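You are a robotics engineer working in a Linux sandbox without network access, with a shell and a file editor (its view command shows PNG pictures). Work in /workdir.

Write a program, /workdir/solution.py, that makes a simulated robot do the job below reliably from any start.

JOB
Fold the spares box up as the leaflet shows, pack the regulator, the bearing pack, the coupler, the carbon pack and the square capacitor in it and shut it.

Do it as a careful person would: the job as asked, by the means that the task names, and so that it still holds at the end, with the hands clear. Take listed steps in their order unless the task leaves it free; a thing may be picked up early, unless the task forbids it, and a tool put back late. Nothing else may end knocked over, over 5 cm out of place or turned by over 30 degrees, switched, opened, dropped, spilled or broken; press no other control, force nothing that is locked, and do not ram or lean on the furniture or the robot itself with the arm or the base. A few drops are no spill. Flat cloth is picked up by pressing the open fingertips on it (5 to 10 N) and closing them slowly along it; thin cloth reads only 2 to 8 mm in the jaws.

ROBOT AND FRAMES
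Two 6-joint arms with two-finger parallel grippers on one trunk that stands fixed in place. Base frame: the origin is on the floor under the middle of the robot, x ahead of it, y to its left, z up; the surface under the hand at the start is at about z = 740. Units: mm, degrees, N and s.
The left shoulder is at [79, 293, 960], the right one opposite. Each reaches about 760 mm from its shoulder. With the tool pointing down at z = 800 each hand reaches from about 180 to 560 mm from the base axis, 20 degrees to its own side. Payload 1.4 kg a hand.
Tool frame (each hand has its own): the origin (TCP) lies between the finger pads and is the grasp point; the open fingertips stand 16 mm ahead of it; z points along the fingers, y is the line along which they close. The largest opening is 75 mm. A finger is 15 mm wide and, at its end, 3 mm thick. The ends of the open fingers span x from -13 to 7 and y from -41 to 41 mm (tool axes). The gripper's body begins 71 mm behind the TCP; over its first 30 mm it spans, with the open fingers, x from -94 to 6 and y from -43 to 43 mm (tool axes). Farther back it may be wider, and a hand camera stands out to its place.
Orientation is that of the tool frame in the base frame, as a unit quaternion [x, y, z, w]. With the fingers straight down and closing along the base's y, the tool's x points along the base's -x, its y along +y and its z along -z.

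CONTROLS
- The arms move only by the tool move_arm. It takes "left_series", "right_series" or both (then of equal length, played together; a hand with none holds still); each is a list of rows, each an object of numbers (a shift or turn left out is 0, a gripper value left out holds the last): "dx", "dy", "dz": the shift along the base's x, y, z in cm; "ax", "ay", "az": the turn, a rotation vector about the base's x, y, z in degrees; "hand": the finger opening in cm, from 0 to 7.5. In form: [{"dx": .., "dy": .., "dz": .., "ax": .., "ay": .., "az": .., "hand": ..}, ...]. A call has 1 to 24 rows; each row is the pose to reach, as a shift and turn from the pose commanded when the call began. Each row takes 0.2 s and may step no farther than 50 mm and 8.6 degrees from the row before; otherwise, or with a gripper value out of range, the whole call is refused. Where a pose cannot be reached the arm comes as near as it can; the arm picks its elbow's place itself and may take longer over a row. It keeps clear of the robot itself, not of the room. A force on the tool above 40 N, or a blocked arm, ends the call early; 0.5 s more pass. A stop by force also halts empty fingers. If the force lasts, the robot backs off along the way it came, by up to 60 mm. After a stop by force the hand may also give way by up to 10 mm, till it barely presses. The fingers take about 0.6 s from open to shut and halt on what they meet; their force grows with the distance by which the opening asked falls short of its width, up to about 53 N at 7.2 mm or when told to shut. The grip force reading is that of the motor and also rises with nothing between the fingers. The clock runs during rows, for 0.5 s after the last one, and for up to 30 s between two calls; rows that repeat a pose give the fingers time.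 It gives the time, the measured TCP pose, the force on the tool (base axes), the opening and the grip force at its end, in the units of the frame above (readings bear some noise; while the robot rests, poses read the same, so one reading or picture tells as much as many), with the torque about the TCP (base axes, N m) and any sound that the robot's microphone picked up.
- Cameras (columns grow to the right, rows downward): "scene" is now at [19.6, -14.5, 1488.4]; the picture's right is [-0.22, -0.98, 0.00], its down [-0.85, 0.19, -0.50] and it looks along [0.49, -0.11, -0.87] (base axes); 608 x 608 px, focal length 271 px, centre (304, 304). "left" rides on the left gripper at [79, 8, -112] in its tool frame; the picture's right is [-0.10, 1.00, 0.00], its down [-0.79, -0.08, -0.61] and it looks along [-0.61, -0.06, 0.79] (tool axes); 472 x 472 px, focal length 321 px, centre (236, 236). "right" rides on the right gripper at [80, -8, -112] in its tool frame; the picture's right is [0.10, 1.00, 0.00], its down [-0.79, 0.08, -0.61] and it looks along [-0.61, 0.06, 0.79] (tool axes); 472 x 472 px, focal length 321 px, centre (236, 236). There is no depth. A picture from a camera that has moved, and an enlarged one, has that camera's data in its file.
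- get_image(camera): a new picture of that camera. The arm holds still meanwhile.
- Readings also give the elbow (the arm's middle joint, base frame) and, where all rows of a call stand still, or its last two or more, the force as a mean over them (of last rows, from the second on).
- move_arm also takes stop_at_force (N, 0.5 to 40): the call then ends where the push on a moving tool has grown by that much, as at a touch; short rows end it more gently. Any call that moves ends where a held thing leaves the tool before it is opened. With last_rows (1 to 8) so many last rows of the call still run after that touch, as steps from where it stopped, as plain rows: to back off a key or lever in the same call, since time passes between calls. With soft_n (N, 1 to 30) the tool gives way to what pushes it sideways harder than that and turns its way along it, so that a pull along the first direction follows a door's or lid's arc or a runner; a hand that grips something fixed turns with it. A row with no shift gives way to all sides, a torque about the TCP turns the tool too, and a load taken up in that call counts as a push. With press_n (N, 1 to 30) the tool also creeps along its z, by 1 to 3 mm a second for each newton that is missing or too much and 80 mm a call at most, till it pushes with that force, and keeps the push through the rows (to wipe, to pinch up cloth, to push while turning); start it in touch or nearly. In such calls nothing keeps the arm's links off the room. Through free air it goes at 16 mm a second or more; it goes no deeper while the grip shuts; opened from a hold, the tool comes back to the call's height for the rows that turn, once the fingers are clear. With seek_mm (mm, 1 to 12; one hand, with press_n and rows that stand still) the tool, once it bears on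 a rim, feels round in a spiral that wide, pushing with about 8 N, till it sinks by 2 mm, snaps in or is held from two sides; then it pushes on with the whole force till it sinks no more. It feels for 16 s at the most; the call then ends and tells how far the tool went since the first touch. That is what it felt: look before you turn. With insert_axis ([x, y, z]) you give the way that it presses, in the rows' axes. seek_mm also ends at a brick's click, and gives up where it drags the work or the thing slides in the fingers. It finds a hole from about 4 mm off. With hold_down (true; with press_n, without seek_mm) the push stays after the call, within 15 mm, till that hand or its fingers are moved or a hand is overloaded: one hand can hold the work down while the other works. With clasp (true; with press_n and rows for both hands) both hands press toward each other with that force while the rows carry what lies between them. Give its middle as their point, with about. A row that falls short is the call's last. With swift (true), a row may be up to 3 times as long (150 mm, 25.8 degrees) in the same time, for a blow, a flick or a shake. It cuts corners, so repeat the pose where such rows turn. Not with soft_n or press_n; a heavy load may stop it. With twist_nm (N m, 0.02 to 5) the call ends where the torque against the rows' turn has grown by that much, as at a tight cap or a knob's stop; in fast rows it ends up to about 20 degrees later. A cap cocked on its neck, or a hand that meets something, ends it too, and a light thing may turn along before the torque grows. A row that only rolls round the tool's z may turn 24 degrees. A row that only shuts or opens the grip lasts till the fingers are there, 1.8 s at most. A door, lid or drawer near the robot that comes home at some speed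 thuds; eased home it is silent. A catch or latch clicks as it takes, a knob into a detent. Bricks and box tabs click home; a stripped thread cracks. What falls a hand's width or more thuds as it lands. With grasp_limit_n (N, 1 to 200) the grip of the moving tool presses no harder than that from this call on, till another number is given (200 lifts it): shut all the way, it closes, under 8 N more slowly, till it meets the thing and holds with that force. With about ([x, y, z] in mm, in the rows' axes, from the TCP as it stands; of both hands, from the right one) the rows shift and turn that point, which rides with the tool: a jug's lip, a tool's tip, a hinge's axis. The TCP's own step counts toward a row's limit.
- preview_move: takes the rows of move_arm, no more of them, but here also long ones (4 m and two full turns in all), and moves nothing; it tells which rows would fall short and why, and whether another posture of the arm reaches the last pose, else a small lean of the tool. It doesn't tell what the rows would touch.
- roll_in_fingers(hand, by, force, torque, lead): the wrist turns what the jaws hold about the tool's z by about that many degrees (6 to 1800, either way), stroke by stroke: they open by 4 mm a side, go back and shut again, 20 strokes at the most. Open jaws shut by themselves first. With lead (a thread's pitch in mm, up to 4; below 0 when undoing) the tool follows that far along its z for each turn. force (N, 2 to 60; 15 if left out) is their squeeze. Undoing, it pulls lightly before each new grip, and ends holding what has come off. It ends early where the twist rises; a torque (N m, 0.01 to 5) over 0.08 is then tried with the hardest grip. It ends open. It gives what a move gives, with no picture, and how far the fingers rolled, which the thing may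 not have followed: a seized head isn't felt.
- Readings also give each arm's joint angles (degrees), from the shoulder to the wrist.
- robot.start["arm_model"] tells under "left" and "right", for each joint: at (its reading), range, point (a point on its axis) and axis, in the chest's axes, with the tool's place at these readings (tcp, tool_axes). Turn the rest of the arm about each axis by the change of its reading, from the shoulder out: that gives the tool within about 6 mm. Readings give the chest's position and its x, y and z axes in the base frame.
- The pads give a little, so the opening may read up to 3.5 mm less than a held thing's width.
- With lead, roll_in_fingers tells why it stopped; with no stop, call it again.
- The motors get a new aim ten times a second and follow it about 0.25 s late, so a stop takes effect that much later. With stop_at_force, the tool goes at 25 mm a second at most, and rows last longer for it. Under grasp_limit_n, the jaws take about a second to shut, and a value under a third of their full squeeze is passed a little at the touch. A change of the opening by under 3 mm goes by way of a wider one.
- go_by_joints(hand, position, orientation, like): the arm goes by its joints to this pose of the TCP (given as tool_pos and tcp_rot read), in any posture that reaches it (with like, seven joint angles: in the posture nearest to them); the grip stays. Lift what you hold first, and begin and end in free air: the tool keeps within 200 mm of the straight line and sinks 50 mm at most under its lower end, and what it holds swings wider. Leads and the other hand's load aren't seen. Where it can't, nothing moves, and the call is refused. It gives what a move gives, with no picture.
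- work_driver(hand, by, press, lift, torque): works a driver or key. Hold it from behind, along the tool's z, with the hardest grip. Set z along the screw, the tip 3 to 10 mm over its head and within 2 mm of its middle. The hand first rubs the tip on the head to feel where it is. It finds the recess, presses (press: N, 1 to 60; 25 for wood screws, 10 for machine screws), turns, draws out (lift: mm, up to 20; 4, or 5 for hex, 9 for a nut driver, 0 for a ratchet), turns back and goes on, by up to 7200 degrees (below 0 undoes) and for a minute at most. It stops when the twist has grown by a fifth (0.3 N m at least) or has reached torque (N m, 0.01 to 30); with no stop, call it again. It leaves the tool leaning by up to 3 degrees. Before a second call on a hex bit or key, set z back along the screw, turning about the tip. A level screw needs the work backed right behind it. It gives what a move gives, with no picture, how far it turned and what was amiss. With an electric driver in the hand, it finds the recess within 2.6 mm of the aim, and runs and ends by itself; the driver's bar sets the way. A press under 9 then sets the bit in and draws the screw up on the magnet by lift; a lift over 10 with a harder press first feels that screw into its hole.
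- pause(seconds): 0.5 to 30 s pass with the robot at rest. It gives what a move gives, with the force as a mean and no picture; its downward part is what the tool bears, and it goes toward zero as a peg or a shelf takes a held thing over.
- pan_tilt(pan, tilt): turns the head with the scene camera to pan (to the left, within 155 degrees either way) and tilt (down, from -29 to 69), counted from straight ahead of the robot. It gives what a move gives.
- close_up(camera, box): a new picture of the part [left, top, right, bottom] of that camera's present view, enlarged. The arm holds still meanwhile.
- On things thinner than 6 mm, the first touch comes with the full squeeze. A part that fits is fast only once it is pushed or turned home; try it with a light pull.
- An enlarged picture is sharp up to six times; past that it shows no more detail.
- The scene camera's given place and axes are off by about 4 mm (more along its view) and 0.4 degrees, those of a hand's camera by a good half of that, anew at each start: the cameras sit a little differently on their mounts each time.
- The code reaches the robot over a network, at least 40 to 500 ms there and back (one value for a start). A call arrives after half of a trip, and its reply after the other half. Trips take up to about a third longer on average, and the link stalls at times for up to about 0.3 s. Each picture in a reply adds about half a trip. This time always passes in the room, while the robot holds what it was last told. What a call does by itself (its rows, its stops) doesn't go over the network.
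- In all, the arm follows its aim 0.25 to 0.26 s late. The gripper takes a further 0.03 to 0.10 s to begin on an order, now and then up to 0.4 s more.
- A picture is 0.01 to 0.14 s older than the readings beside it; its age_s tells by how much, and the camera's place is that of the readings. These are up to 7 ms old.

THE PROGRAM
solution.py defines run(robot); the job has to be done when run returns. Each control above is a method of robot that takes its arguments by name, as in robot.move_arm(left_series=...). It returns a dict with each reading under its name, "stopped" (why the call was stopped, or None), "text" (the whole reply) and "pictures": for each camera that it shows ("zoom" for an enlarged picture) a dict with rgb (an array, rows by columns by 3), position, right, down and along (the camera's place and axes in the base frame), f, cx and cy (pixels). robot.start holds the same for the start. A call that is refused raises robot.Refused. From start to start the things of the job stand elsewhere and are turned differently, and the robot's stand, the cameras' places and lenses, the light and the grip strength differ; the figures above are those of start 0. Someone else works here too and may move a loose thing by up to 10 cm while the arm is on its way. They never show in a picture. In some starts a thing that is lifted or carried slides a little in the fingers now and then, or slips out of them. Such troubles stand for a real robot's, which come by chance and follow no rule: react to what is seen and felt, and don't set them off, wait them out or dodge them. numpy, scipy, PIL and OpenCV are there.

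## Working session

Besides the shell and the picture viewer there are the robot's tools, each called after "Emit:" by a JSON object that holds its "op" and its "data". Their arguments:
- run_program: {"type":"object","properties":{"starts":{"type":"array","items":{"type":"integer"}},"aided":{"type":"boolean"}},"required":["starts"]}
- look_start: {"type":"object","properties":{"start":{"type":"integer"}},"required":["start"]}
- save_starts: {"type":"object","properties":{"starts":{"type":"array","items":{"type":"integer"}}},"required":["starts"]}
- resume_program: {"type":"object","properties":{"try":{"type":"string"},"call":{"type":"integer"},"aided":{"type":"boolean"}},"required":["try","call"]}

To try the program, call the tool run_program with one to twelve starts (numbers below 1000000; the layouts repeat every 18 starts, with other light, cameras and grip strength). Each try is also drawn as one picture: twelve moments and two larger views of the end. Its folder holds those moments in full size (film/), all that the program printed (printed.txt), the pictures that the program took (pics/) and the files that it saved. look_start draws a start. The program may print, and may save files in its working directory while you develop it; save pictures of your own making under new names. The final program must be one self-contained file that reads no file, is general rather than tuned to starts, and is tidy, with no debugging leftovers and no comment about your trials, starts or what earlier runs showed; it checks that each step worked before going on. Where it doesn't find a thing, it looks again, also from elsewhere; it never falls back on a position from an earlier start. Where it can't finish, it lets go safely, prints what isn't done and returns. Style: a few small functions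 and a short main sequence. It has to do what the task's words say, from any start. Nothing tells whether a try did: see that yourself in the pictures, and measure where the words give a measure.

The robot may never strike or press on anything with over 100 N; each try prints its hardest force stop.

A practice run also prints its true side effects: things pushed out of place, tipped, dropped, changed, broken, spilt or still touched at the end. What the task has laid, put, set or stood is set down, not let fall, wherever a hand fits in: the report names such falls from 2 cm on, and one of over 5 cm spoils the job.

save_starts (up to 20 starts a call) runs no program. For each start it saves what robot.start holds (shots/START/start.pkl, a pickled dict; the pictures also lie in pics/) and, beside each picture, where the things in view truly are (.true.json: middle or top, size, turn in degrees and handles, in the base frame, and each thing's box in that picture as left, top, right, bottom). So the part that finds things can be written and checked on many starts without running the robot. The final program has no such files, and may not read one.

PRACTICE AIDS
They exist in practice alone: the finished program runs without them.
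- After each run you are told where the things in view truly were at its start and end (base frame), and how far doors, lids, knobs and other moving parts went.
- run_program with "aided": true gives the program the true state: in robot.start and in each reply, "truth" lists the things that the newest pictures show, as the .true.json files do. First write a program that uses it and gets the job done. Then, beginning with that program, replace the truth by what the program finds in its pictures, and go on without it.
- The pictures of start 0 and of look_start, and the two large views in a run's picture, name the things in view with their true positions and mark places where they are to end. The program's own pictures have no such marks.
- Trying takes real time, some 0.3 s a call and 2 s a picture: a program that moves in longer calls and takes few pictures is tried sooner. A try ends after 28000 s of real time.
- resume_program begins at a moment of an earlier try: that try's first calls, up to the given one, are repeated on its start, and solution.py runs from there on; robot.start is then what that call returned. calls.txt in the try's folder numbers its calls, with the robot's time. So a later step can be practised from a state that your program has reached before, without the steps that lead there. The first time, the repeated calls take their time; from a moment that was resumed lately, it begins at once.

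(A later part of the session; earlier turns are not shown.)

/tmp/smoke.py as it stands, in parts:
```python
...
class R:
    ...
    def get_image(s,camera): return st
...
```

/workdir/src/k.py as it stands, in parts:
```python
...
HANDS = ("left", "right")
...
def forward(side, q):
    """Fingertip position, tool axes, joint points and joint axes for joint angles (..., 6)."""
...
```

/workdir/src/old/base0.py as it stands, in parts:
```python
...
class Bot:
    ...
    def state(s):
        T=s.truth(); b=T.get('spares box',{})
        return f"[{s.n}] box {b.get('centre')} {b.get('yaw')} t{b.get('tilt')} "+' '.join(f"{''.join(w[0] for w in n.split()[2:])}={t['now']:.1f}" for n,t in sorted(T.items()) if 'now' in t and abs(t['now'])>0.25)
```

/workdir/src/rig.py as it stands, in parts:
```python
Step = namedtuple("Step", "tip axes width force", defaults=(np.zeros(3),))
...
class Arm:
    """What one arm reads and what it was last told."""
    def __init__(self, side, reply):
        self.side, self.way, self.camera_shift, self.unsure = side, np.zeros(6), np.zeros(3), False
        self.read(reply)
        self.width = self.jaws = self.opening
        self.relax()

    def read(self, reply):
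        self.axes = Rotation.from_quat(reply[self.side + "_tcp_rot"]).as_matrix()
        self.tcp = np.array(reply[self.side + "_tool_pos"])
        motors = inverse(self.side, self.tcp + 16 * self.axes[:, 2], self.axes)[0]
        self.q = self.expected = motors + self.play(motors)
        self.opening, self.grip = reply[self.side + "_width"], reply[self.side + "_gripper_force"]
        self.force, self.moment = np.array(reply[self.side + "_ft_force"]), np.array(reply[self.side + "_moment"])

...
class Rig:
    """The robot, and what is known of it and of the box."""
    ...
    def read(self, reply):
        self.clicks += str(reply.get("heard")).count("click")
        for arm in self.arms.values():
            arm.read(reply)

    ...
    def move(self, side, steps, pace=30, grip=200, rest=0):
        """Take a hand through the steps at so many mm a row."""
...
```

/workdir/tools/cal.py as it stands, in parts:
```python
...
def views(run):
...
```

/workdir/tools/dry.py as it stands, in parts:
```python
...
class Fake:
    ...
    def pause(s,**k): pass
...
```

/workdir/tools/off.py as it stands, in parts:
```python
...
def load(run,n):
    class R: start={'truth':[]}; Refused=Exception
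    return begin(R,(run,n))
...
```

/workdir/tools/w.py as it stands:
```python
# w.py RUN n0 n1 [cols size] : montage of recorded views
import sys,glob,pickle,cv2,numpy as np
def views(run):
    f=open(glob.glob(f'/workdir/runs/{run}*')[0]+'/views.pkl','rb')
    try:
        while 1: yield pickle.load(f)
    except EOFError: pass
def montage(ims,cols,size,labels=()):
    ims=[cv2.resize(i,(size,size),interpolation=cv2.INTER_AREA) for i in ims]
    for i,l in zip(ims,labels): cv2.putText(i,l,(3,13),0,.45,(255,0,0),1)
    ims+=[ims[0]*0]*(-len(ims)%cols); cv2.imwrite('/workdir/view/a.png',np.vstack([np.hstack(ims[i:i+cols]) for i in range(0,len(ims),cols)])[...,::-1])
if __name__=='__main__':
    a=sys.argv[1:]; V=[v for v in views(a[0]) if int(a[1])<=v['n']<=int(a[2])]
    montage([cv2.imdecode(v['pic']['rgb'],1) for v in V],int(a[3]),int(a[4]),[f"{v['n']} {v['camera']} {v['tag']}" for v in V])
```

View /workdir/view/a.png

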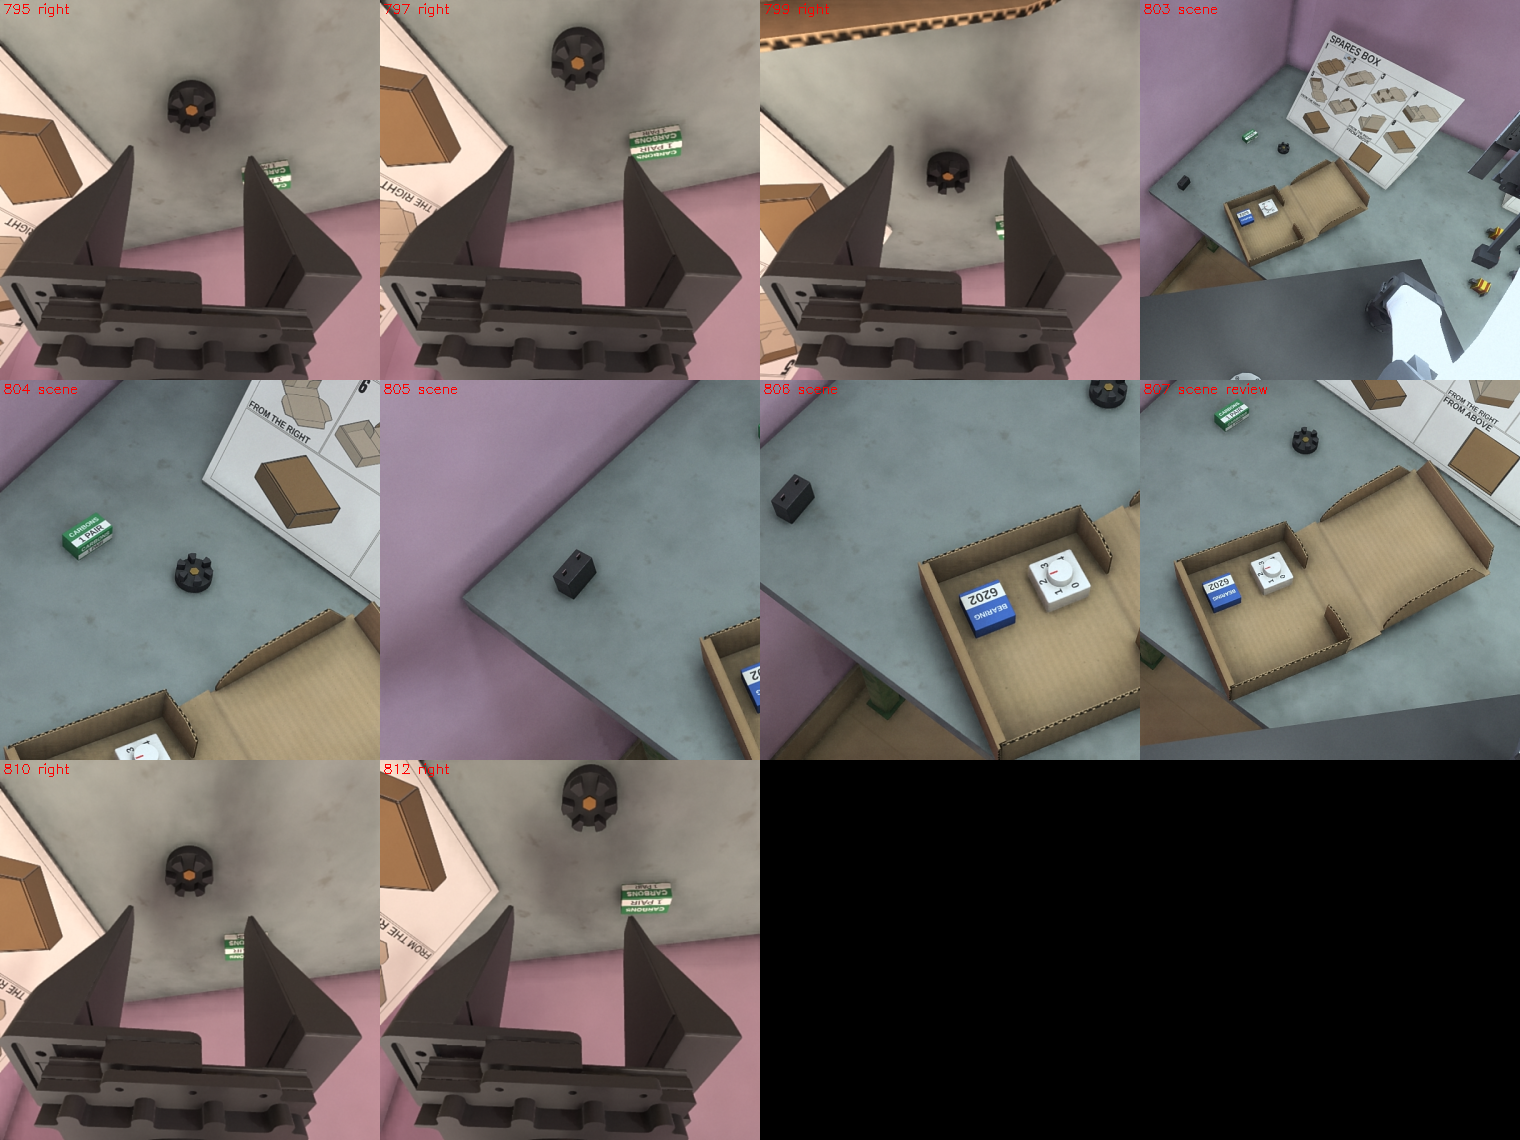

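```bash
cd /workdir; cat > /tmp/t71.py <<'E'
exec(open('/workdir/tools/off.py').read())
for run,h,lo,hi in (('094_start71','right',793,799),('094_start68','left',843,849)):
  for l in open(f'/workdir/runs/{run}/log.jsonl'):
    d=json.loads(l)
    if lo<=d['n']<=hi:
        a=Arm(h,d) if h+'_tcp_rot' in d else None; A=d['arms'][h]
        print(d['n'],d['call'],d.get('clock'),'q',a.q if a else '','goal',np.array(A['goal']),'tip',forward(h,a.q)[0] if a else '','gtip',forward(h,np.array(A['goal']))[0],np.array(d.get(h+'_ft_force',[])))
  f=open(f'/workdir/runs/{run}/views.pkl','rb')
  try:
    while 1:
        v=pickle.load(f)
        if lo<=v['n']<=hi: print(v['n'],v['pic']['position'],v['pic']['along'],v['pic'].get('age_s'))
  except EOFError: pass
E
python3 /tmp/t71.py
```

```text
793 move_arm 1733.8 q [ -2.4  42.7 -34.9  61.6  -0.4  -1.4] goal [  7.8  63.6 -51.6  60.1  -1.5  -1.5] tip [ 558.5 -321.1  924.5] gtip [ 599.9 -222.1  827.8] [-15.3   0.   -4.9]
794 move_arm 1736.4 q [  7.9  65.8 -55.6  65.1  -1.1  -1.6] goal [  7.8  63.6 -51.6  60.1  -1.5  -1.5] tip [ 590.  -223.9  825.4] gtip [ 599.9 -222.1  827.8] [-17.1  -3.5  -0.8]
795 get_image None q  goal [  7.8  63.6 -51.6  60.1  -1.5  -1.5] tip  gtip [ 599.9 -222.1  827.8] []
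796 move_arm 1737.6 q [  7.8  71.7 -66.   68.6  -1.2  -1.7] goal [  7.7  68.6 -61.3  64.8  -1.6  -1.6] tip [ 602.1 -222.9  819.5] gtip [ 607.8 -222.4  827.7] [-2.7  0.4 -0.3]
797 get_image None q  goal [  7.7  68.6 -61.3  64.8  -1.6  -1.6] tip  gtip [ 607.8 -222.4  827.7] []
798 move_arm 1739.4 q [  7.1  55.1 -35.1  53.2  -1.3  -2.1] goal [  7.4  54.2 -33.9  51.7  -1.7  -1.9] tip [ 575.1 -233.5  826. ] gtip [ 576.8 -229.1  827.8] [14.5  2.2 -0.1]
799 get_image None q  goal [  7.4  54.2 -33.9  51.7  -1.7  -1.9] tip  gtip [ 576.8 -229.1  827.8] []
795 [ 483.7 -251.6  928. ] [ 0.8  0.2 -0.6] 0.083
797 [ 494.  -251.2  919.8] [ 0.8  0.2 -0.6] 0.092
799 [ 465.5 -261.2  926. ] [ 0.8  0.2 -0.6] 0.108
843 move_arm 2171.2 q [-17.8  31.4 -47.9  83.3   4.4  14.4] goal [-21.3  67.  -60.4  77.    2.5  16.2] tip [ 475.4  163.  1060.1] gtip [527.1 122.2 834.9] [-10.1   4.3  -8.4]
844 move_arm 2174.6 q [-21.1  65.8 -56.2  75.1   3.2  16.9] goal [-21.3  67.  -60.4  77.    2.5  16.2] tip [521.9 124.2 827. ] gtip [527.1 122.2 834.9] [-1.2  1.3  2.4]
845 get_image None q  goal [-21.3  67.  -60.4  77.    2.5  16.2] tip  gtip [527.1 122.2 834.9] []
846 move_arm 2176.7 q [-21.1  70.8 -65.2  80.8   2.8  16.8] goal [-21.2  74.4 -75.2  84.4   2.5  16.4] tip [521.5 126.3 823.8] gtip [532.6 121.9 834.5] [-3.7  1.1  0.2]
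847 get_image None q  goal [-21.2  74.4 -75.2  84.4   2.5  16.4] tip  gtip [532.6 121.9 834.5] []
848 move_arm 2179.5 q [-20.2  52.9 -34.3  64.8   3.1  17.5] goal [-20.5  54.2 -35.9  65.4   2.6  17. ] tip [502.2 141.1 838.1] gtip [503.6 138.9 834.8] [10.8 -4.9  0.4]
849 get_image None q  goal [-20.5  54.2 -35.9  65.4   2.6  17. ] tip  gtip [503.6 138.9 834.8] []
845 [457.  189.3 946.6] [ 0.5 -0.5 -0.7] 0.041
847 [457.9 190.  941.3] [ 0.5 -0.5 -0.8] 0.024
849 [433.3 206.9 959.5] [ 0.5 -0.5 -0.7] 0.046
```

```bash
cd /workdir; cat > /tmp/t71.py <<'E'
exec(open('/workdir/tools/off.py').read())
np.set_printoptions(precision=2)
for run,h,lo,hi in (('094_start71','right',793,812),('094_start68','left',843,849)):
  for l in open(f'/workdir/runs/{run}/log.jsonl'):
    d=json.loads(l)
    if lo<=d['n']<=hi and h+'_tcp_rot' in d:
        a=Arm(h,d); A=d['arms'][h]
        if a.tcp[2]<900: print(d['n'],'q',a.q[1:4],'read',np.array(d[h+'_joint angles'])[1:5],'told',np.array(A['told'])[1:4],d['text'][:150] if d['n'] in(796,846) else '',[t['centre'] for t in d['truth'] if t['name']=='coupler'])
  f=open(f'/workdir/runs/{run}/views.pkl','rb')
  try:
    while 1:
        v=pickle.load(f)
        if lo<=v['n']<=hi and v['camera']==h:
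            q=v['arms'][h][0]; tip,R=forward(h,q)[:2]
            print(v['n'],v['pic']['position'],v['pic']['along'],v['pic'].get('age_s'),'local',(v['pic']['position']-tip)@R,v['pic']['along']@R)
  except EOFError: pass
E
python3 /tmp/t71.py
```

```text
794 q [ 65.76 -55.64  65.08] read [65.5  0.  34.9 64.5] told [ 65.51 -52.9   61.53]  [[614.0, -219.0, 750.0]]
796 q [ 71.72 -66.01  68.57] read [71.6  0.  24.3 68.2] told [ 70.51 -62.64  66.29] clock: 1737.6
left_tool_pos: [270.2, 298.9, 1124.3]
left_tcp_rot: [0.015, 0.875, -0.009, 0.484]
left_ft_force: [1.7, -2.6, 3.6]
left_moment: [0.03, -0 [[614.0, -219.0, 750.0]]
798 q [ 55.07 -35.13  53.22] read [55.1  0.  54.7 53.1] told [ 51.99 -33.11  50.25]  [[614.0, -219.0, 750.0]]
809 q [ 65.73 -55.39  65.69] read [65.6  0.  34.8 65.4] told [ 66.96 -55.76  63.44]  [[614.0, -219.0, 750.0]]
811 q [ 75.46 -74.05  72.21] read [73.9  0.  19.1 70.3] told [ 72.39 -66.41  68.68]  [[614.0, -219.0, 750.0]]
795 [ 483.7 -251.6  928. ] [ 0.77  0.2  -0.6 ] 0.083 local [  79.91   -6.76 -126.85] [-0.61  0.07  0.79]
797 [ 494.  -251.2  919.8] [ 0.78  0.2  -0.6 ] 0.092 local [  80.35   -7.55 -126.36] [-0.61  0.06  0.79]
799 [ 465.5 -261.2  926. ] [ 0.8   0.2  -0.57] 0.108 local [  78.32   -9.46 -128.94] [-0.62  0.06  0.78]
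810 [ 488.9 -276.1  927.4] [ 0.72  0.34 -0.61] 0.103 local [  79.45   -7.02 -127.04] [-0.61  0.07  0.79]
812 [ 503.7 -272.5  918.8] [ 0.74  0.34 -0.58] 0.091 local [  80.96   -6.38 -125.5 ] [-0.6   0.07  0.79]
844 q [ 65.8  -56.2   75.09] read [66.   0.  33.5 75.2] told [ 68.88 -59.65  75.71]  [[531.0, 113.0, 750.0]]
846 q [ 70.82 -65.24  80.81] read [70.9  0.  24.6 80.8] told [ 76.35 -76.57  86.04] clock: 2176.7
left_tool_pos: [521.1, 127.3, 839.7]
left_tcp_rot: [0.325, 0.945, -0.026, 0.031]
left_ft_force: [-3.7, 1.1, 0.2]
left_moment: [-0.04, 0. [[531.0, 113.0, 750.0]]
848 q [ 52.92 -34.33  64.78] read [53.   0.  55.5 64.8] told [ 51.96 -35.11  64.07]  [[531.0, 113.0, 750.0]]
845 [457.  189.3 946.6] [ 0.5  -0.49 -0.72] 0.041 local [  77.56    6.73 -127.83] [-0.61 -0.06  0.79]
847 [457.9 190.  941.3] [ 0.46 -0.47 -0.75] 0.024 local [  80.62    7.33 -123.73] [-0.59 -0.06  0.8 ]
849 [433.3 206.9 959.5] [ 0.54 -0.5  -0.68] 0.046 local [  78.92    8.96 -133.07] [-0.64 -0.05  0.77]
```

```bash
cd /workdir; grep -oE "h0\.[0-9]+ \[ *-?[0-9]+ +-?[0-9]+" runs/09[134]_*/dbg.txt | tr -d '[' | awk '{e=sqrt($2*$2+$3*$3); n++; if(e>16) print $0} END{print n}' | head -40; python3 tools/w.py 094_start68 845 849 3 380
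```

```text
runs/091_start24/dbg.txt:h0.38 -15  11
runs/091_start24/dbg.txt:h0.53  49  21
runs/091_start25/dbg.txt:h0.48 18 -2
runs/091_start25/dbg.txt:h0.47  47 -37
runs/091_start26/dbg.txt:h0.48  19 -10
runs/091_start26/dbg.txt:h0.44  -5 -52
runs/091_start27/dbg.txt:h0.50  34 -33
runs/091_start27/dbg.txt:h0.40 -20  11
runs/091_start27/dbg.txt:h0.36 -30 -52
runs/091_start27/dbg.txt:h0.61   9 -19
runs/091_start27/dbg.txt:h0.55  52 -21
runs/091_start28/dbg.txt:h0.51 -23 -46
runs/091_start29/dbg.txt:h0.47 -38 -30
runs/091_start31/dbg.txt:h0.44   4 -24
runs/091_start31/dbg.txt:h0.54 48 26
runs/091_start32/dbg.txt:h0.32 -17   0
runs/091_start32/dbg.txt:h0.31 -16   1
runs/091_start32/dbg.txt:h0.32 -17   0
runs/091_start32/dbg.txt:h0.33 -17   0
runs/091_start32/dbg.txt:h0.32 -16   1
runs/091_start32/dbg.txt:h0.46 18 -3
runs/091_start32/dbg.txt:h0.47 21 -1
runs/091_start32/dbg.txt:h0.47 20 -2
runs/091_start32/dbg.txt:h0.47 18 -3
runs/091_start32/dbg.txt:h0.48 22 -1
runs/091_start32/dbg.txt:h0.49 18 -3
runs/091_start32/dbg.txt:h0.48 19 -3
runs/091_start32/dbg.txt:h0.49 20 -2
runs/091_start32/dbg.txt:h0.47 20 -2
runs/091_start32/dbg.txt:h0.47 18 -3
runs/091_start32/dbg.txt:h0.48 20 -3
runs/091_start32/dbg.txt:h0.48 22 -2
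runs/091_start32/dbg.txt:h0.47 18 -3
runs/091_start32/dbg.txt:h0.49 21 -2
runs/091_start32/dbg.txt:h0.46 19 -2
runs/091_start32/dbg.txt:h0.48 19 -3
runs/091_start32/dbg.txt:h0.48 21 -2
runs/091_start32/dbg.txt:h0.49 19 -3
runs/091_start33/dbg.txt:h0.39 22 -2
runs/091_start33/dbg.txt:h0.40 25 -1
```

View /workdir/view/a.png

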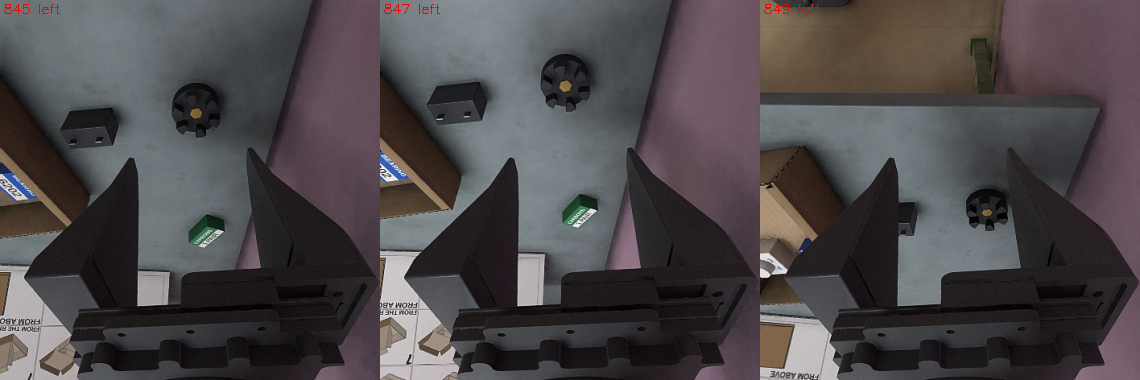

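```bash
cd /workdir; cat > /tmp/t71.py <<'E'
exec(open('/workdir/tools/off.py').read())
np.set_printoptions(precision=2)
for run in sorted(glob.glob('/workdir/runs/094_*')):
  f=open(f'{run}/views.pkl','rb'); L={h:[] for h in HANDS}
  try:
    while 1:
        v=pickle.load(f); h=v['camera']
        if h in HANDS and v['n']>45:
            q=v['arms'][h][0]; tip,R=forward(h,q)[:2]
            L[h].append([*((v['pic']['position']-tip)@R),v['n'],q[2]])
  except EOFError: pass
  D=np.concatenate([np.c_[np.linalg.norm(np.array(l)[:,:3]-np.median(l,0)[:3],axis=1),np.array(l)[:,3:]] for l in L.values() if l])
  print(run[-8:],len(D),np.quantile(D[:,0],(.25,.5,.75,.9,.97)),[tuple(map(int,d)) for d in D[D[:,0]>3.5]][:8])
E
python3 /tmp/t71.py; python3 - <<'E'
import json
for l in open('/workdir/runs/094_start68/log.jsonl'):
    d=json.loads(l)
    if d['n'] in (848,849): print(d['text'][-900:], list(d))
E
```

```text
_start42 126 [1.26 1.67 2.11 2.82 3.43] [(3, 85, -9), (6, 770, -23), (3, 785, -18), (3, 800, -22)]
_start43 124 [1.29 1.72 2.27 2.86 3.28] [(4, 378, -5)]
_start44 93 [1.24 1.76 2.17 2.63 2.89] [(5, 47, -30)]
_start46 119 [1.34 1.69 2.05 2.44 2.71] []
_start49 121 [1.1  1.68 2.47 2.8  3.56] [(3, 88, -32), (3, 903, 0), (3, 47, -24), (3, 665, -9), (4, 822, -21)]
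_start52 110 [1.26 1.79 2.16 2.8  3.35] [(4, 707, -45), (3, 721, -29)]
_start54 107 [1.36 1.81 2.09 2.58 2.92] [(4, 684, -22)]
_start55 108 [1.28 1.63 2.06 2.49 2.87] [(3, 822, 23)]
_start63 29 [0.9  1.22 1.34 1.6  1.67] []
_start65 122 [0.88 1.38 2.   2.34 2.63] []
_start68 132 [1.21 1.79 2.25 2.96 3.69] [(4, 831, -42), (4, 847, -65), (5, 849, -34), (3, 946, -44), (3, 878, -16)]
_start71 136 [1.11 1.51 2.01 2.57 2.88] [(3, 738, -27)]
clock: 2179.5
left_tool_pos: [501.2, 142.4, 853.9]
left_tcp_rot: [0.324, 0.944, -0.028, 0.058]
left_ft_force: [10.8, -4.9, 0.4]
left_moment: [-0.05, 0.12, 0.06]
left_width: 64.6
left_gripper_force: 0.1
left_joint angles: [20.2, 53.0, 0.0, 55.5, 64.8, 86.9, -17.5]
left_elbow: [277.0, 220.0, 1118.9]
right_tool_pos: [205.5, -451.3, 1131.6]
right_tcp_rot: [0.316, 0.804, -0.183, 0.469]
right_ft_force: [1.0, -1.0, 1.5]
right_moment: [-0.11, -0.05, 0.1]
right_width: 55.4
right_gripper_force: 0.0
right_joint angles: [-51.1, -48.2, 0.0, 114.6, 53.5, 82.7, -4.0]
right_elbow: [-50.9, -161.8, 1135.8]
left joints allow a turn about the tool's z of: [100.0, -140.0]
chest position: [-0.2, -0.1, 960.1]
chest axes: [[1.0, 0.0, 0.0], [0.0, 1.0, 0.0], [0.0, 0.0, 1.0]]
head pan, tilt: [-13.6, 61.4] ['stopped', 'text', 'clock', 'left_tool_pos', 'left_tcp_rot', 'left_ft_force', 'left_moment', 'left_width', 'left_gripper_force', 'left_joint angles', 'left_elbow', 'right_tool_pos', 'right_tcp_rot', 'right_ft_force', 'right_moment', 'right_width', 'right_gripper_force', 'right_joint angles', 'right_elbow', "left joints allow a turn about the tool's z of", 'chest position', 'chest axes', 'head pan, tilt', 'truth', 'n', 'call', 'arms', 'state']
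taken ['stopped', 'text', 'taken', 'truth', 'n', 'call', 'arms', 'state']
```

```bash
cd /workdir; cat src/k.py src/box.py src/rig.py > solution.py; cat >> solution.py <<'E'
def note(*a,**k): pass
def run(robot):
    rig=Rig(robot); rig.state[17:]=0; S=lambda q:Step(*forward('right',np.array(q))[:2],65); ims=[]
    rig.move('right',[S([-2.4,42.7,-34.9,61.6,-.4,-1.4])],30)
    for q in ([7.8,63.6,-51.6,60.1,-1.5,-1.5],[7.7,68.6,-61.3,64.8,-1.6,-1.6],[7.4,54.2,-33.9,51.7,-1.7,-1.9]):
        rig.move('right',[S(q)],15)
        for i in range(4):
            p=robot.get_image(camera='right')['pictures']['right']; ims.append(cv2.resize(np.asarray(p['rgb']),(300,300)))
            print(rig.arms['right'].q[1:4].round(1),end='')
            rig.read(robot.pause(seconds=0.5))
        print()
    cv2.imwrite('m.png',np.vstack([np.hstack(ims[i:i+4]) for i in (0,4,8)])[...,::-1])
E
```

```text
(no output)
```

Emit:
{"op": "run_program", "data": {"starts": [71], "aided": true}}

```text
start 71: the program crashed; ended at 0 s after 1 calls; force stops 0; side effects: none; picture: runs/095_start71/film.png
truly, at the start (base frame, mm): spares box middle [384.0, -181.0, 741.0], turned 141.0 degrees; regulator middle [672.0, 33.0, 756.0], turned -40.0 degrees; spares box inside top [383.0, -182.0, 743.0], turned 141.0 degrees; bearing pack middle [467.0, 43.0, 749.0], turned 160.0 degrees; coupler middle [583.0, -45.0, 750.0], turned 137.0 degrees; carbon pack middle [682.0, -113.0, 750.0], turned -57.0 degrees; square capacitor middle [349.0, 13.0, 757.0], turned -161.0 degrees; spares box right front ear middle [363.0, -25.0, 741.0], turned to -0.0 degrees (shut 90.0, open 0.0); spares box right side middle [294.0, -108.0, 741.0], turned to 0.0 degrees (shut 90.0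, open 0.0); spares box right back ear middle [228.0, -189.0, 741.0], turned to 0.0 degrees (shut 90.0, open 0.0); spares box back wall middle [317.0, -263.0, 741.0], turned to -0.0 degrees (shut 90.0, open 0.0); spares box right lid wing middle [170.0, -276.0, 741.0], turned to 0.0 degrees (shut 90.0, open 0.0); spares box inner wall middle [485.0, -57.0, 741.0], turned to 0.0 degrees (shut 90.0, open 0.0); spares box front wall middle [451.0, -99.0, 741.0], turned to -0.0 degrees (shut 90.0, open 0.0); spares box wall top middle [468.0, -78.0, 741.0], turned to -0.0 degrees (shut 90.0, open 0.0); spares box lid middle [253.0, -340.0, 741.0], turned to 0.0 degrees (shut 90.0, open 0.0)
truly, at the end (base frame, mm): spares box middle [384.0, -181.0, 741.0], turned 141.0 degrees; regulator middle [672.0, 33.0, 756.0], turned -40.0 degrees; spares box inside top [383.0, -182.0, 743.0], turned 141.0 degrees; bearing pack middle [467.0, 43.0, 749.0], turned 160.0 degrees; coupler middle [583.0, -45.0, 750.0], turned 137.0 degrees; carbon pack middle [682.0, -113.0, 750.0], turned -57.0 degrees; square capacitor middle [349.0, 13.0, 757.0], turned -161.0 degrees; spares box right front ear middle [363.0, -25.0, 741.0], turned to -0.0 degrees (shut 90.0, open 0.0); spares box right side middle [294.0, -108.0, 741.0], turned to 0.0 degrees (shut 90.0, open 0.0); spares box right back ear middle [228.0, -189.0, 741.0], turned to 0.0 degrees (shut 90.0, open 0.0); spares box back wall middle [317.0, -263.0, 741.0], turned to -0.0 degrees (shut 90.0, open 0.0); spares box right lid wing middle [170.0, -276.0, 741.0], turned to 0.0 degrees (shut 90.0, open 0.0); spares box inner wall middle [485.0, -57.0, 741.0], turned to 0.0 degrees (shut 90.0, open 0.0); spares box front wall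 middle [451.0, -99.0, 741.0], turned to -0.0 degrees (shut 90.0, open 0.0); spares box wall top middle [468.0, -78.0, 741.0], turned to -0.0 degrees (shut 90.0, open 0.0); spares box lid middle [253.0, -340.0, 741.0], turned to 0.0 degrees (shut 90.0, open 0.0)
truly, parts that move: spares box right front ear turns from 90 (shut) to 0 (open) degrees: -0 at the start, -0 to -0 on the way, -0 at the end; spares box right side turns from 90 (shut) to 0 (open) degrees: 0 at the start, 0 to 0 on the way, 0 at the end; spares box right back ear turns from 90 (shut) to 0 (open) degrees: 0 at the start, 0 to 0 on the way, 0 at the end; spares box back wall turns from 90 (shut) to 0 (open) degrees: -0 at the start, -0 to -0 on the way, -0 at the end; spares box right lid wing turns from 90 (shut) to 0 (open) degrees: 0 at the start, 0 to 0 on the way, 0 at the end; spares box inner wall turns from 90 (shut) to 0 (open) degrees: 0 at the start, 0 to 0 on the way, 0 at the end; spares box front wall turns from 90 (shut) to 0 (open) degrees: -0 at the start, -0 to -0 on the way, -0 at the end; spares box wall top turns from 90 (shut) to 0 (open) degrees: -0 at the start, -0 to -0 on the way, -0 at the end
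Traceback (most recent call last):
  File "solution.py", line 369, in run
    rig.move('right',[S([-2.4,42.7,-34.9,61.6,-.4,-1.4])],30)
    ~~~~~~~~^^^^^^^^^^^^^^^^^^^^^^^^^^^^^^^^^^^^^^^^^^^^^^^^^
  File "solution.py", line 349, in move
    self.send(side, aims + aims[-1:] * rest, grip)
    ~~~~~~~~~^^^^^^^^^^^^^^^^^^^^^^^^^^^^^^^^^^^^^
  File "solution.py", line 311, in send
    reply = self.robot.move_arm(**{side + "_series": arm.rows(aims[:24])}, grasp_limit_n=grip)
Refused: 7.51 is not a number from 0 to 7.5
```

View /workdir/runs/095_start71/m.png

```text
The path /workdir/runs/095_start71/m.png does not exist. Please provide a valid path.
```

```bash
cd /workdir; sed -i 's/self.width = self.jaws = self.opening/self.width = self.jaws = min(75, self.opening)/' src/rig.py solution.py; grep -c "min(75, self.opening)" solution.py
```

```text
1
```

Emit:
{"op": "run_program", "data": {"starts": [71], "aided": true}}

```text
start 71: the program ran to its end; ended at 22 s after 28 calls; force stops 0; side effects: none; picture: runs/096_start71/film.png
truly, at the start (base frame, mm): spares box middle [384.0, -181.0, 741.0], turned 141.0 degrees; regulator middle [672.0, 33.0, 756.0], turned -40.0 degrees; spares box inside top [383.0, -182.0, 743.0], turned 141.0 degrees; bearing pack middle [467.0, 43.0, 749.0], turned 160.0 degrees; coupler middle [583.0, -45.0, 750.0], turned 137.0 degrees; carbon pack middle [682.0, -113.0, 750.0], turned -57.0 degrees; square capacitor middle [349.0, 13.0, 757.0], turned -161.0 degrees; spares box right front ear middle [363.0, -25.0, 741.0], turned to -0.0 degrees (shut 90.0, open 0.0); spares box right side middle [294.0, -108.0, 741.0], turned to 0.0 degrees (shut 90.0, open 0.0); spares box right back ear middle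 [228.0, -189.0, 741.0], turned to 0.0 degrees (shut 90.0, open 0.0); spares box back wall middle [317.0, -263.0, 741.0], turned to -0.0 degrees (shut 90.0, open 0.0); spares box right lid wing middle [170.0, -276.0, 741.0], turned to 0.0 degrees (shut 90.0, open 0.0); spares box inner wall middle [485.0, -57.0, 741.0], turned to 0.0 degrees (shut 90.0, open 0.0); spares box front wall middle [451.0, -99.0, 741.0], turned to -0.0 degrees (shut 90.0, open 0.0); spares box wall top middle [468.0, -78.0, 741.0], turned to -0.0 degrees (shut 90.0, open 0.0); spares box lid middle [253.0, -340.0, 741.0], turned to 0.0 degrees (shut 90.0, open 0.0)
truly, at the end (base frame, mm): spares box middle [384.0, -181.0, 741.0], turned 141.0 degrees; regulator middle [672.0, 33.0, 756.0], turned -40.0 degrees; spares box inside top [383.0, -182.0, 743.0], turned 141.0 degrees; bearing pack middle [467.0, 43.0, 749.0], turned 160.0 degrees; coupler middle [583.0, -45.0, 750.0], turned 137.0 degrees; carbon pack middle [682.0, -113.0, 750.0], turned -57.0 degrees; square capacitor middle [349.0, 13.0, 757.0], turned -161.0 degrees; spares box left front ear middle [541.0, -171.0, 741.0], turned to -0.0 degrees (shut 90.0, open 0.0); spares box left side middle [473.0, -254.0, 741.0], turned to 0.0 degrees (shut 90.0, open 0.0); spares box front wall middle [451.0, -99.0, 741.0], turned to -0.0 degrees (shut 90.0, open 0.0); spares box wall top middle [468.0, -78.0, 741.0], turned to -0.0 degrees (shut 90.0, open 0.0); spares box inner wall middle [485.0, -57.0, 741.0], turned to 0.0 degrees (shut 90.0, open 0.0); spares box left back ear middle [406.0, -335.0, 741.0], turned to 0.0 degrees (shut 90.0, open 0.0); leaflet middle [638.0, -457.0, 873.0], turned -145.0 degrees; spares box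 right front ear middle [363.0, -25.0, 741.0], turned to -0.0 degrees (shut 90.0, open 0.0); spares box back wall middle [317.0, -263.0, 741.0], turned to -0.0 degrees (shut 90.0, open 0.0)
truly, parts that move: spares box right front ear turns from 90 (shut) to 0 (open) degrees: -0 at the start, -0 to -0 on the way, -0 at the end; spares box right side turns from 90 (shut) to 0 (open) degrees: 0 at the start, 0 to 0 on the way, 0 at the end; spares box right back ear turns from 90 (shut) to 0 (open) degrees: 0 at the start, 0 to 0 on the way, 0 at the end; spares box back wall turns from 90 (shut) to 0 (open) degrees: -0 at the start, -0 to -0 on the way, -0 at the end; spares box right lid wing turns from 90 (shut) to 0 (open) degrees: 0 at the start, 0 to 0 on the way, 0 at the end; spares box inner wall turns from 90 (shut) to 0 (open) degrees: 0 at the start, 0 to 0 on the way, 0 at the end; spares box front wall turns from 90 (shut) to 0 (open) degrees: -0 at the start, -0 to -0 on the way, -0 at the end; spares box wall top turns from 90 (shut) to 0 (open) degrees: -0 at the start, -0 to -0 on the way, -0 at the end
[ 64.4 -53.5  61.2][ 64.6 -54.   61.4][ 64.7 -54.1  61.4][ 64.7 -54.1  61.4]
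[ 69.5 -62.5  65.7][ 69.3 -63.1  65.6][ 69.1 -62.8  65.4][ 69.5 -63.4  65.8]
[ 54.1 -34.1  52.1][ 53.6 -31.6  51.1][ 53.7 -32.5  51.2][ 53.8 -32.7  51.3]
```

View /workdir/runs/096_start71/m.png

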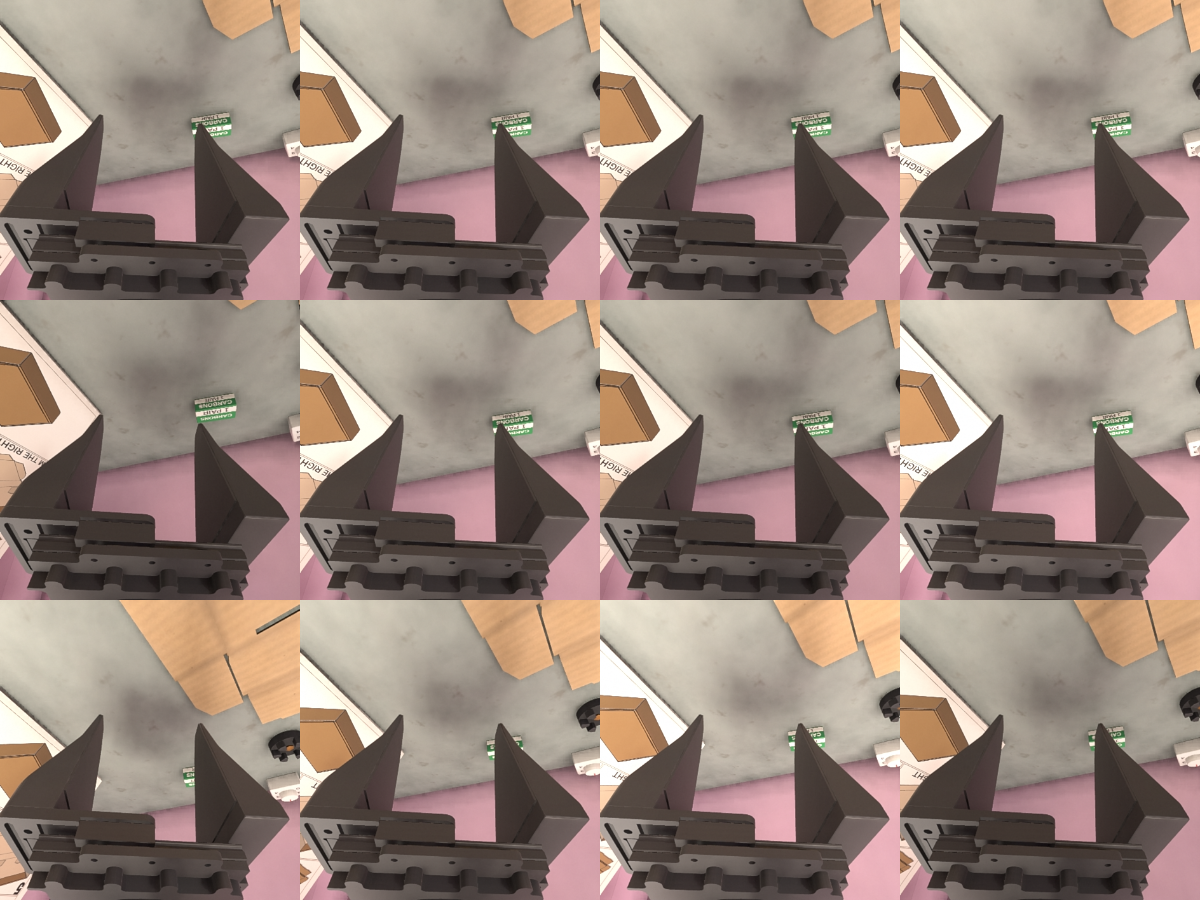

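```bash
cd /workdir; for d in runs/09[134]_*; do echo -n "$(basename $d | cut -c5-): "; grep -E "raise_side" $d/dbg.txt | head -9 | grep -oE "plan [lr]-?[0-9]+" | cut -c6- | tr '\n' ' '; echo; done | awk '{s=0; for(i=2;i<=NF&&i<=5;i++) if(substr($i,2)+0<5) s=1; if(s) print}'; cat tools/ed.py
```

```text
start63: r14 r12 r-1 r11 r-3 r6 r1 r6 
import glob
def sub(a,b):
    fs=[f for f in glob.glob('/workdir/src/*.py') if a in open(f).read()]
    if len(fs)!=1 or open(fs[0]).read().count(a)!=1: print('EDIT FAILED',fs,a[:80]); return
    s=open(fs[0]).read(); open(fs[0],'w').write(s.replace(a,b))
def redef(name,text):
    "replace a top-level def/class (up to the next top-level statement)"
    import re
    pat=re.compile(r'^(?:@\w+\n)?(?:def|class) %s\b.*?\n(?=\n\n\S|\Z)'%name,re.S|re.M)
    fs=[f for f in glob.glob('/workdir/src/*.py') if pat.search(open(f).read())]
    if len(fs)!=1: print('REDEF FAILED',name,fs); return
    s=open(fs[0]).read(); open(fs[0],'w').write(pat.sub(lambda m:text.lstrip('\n'),s,1))
```

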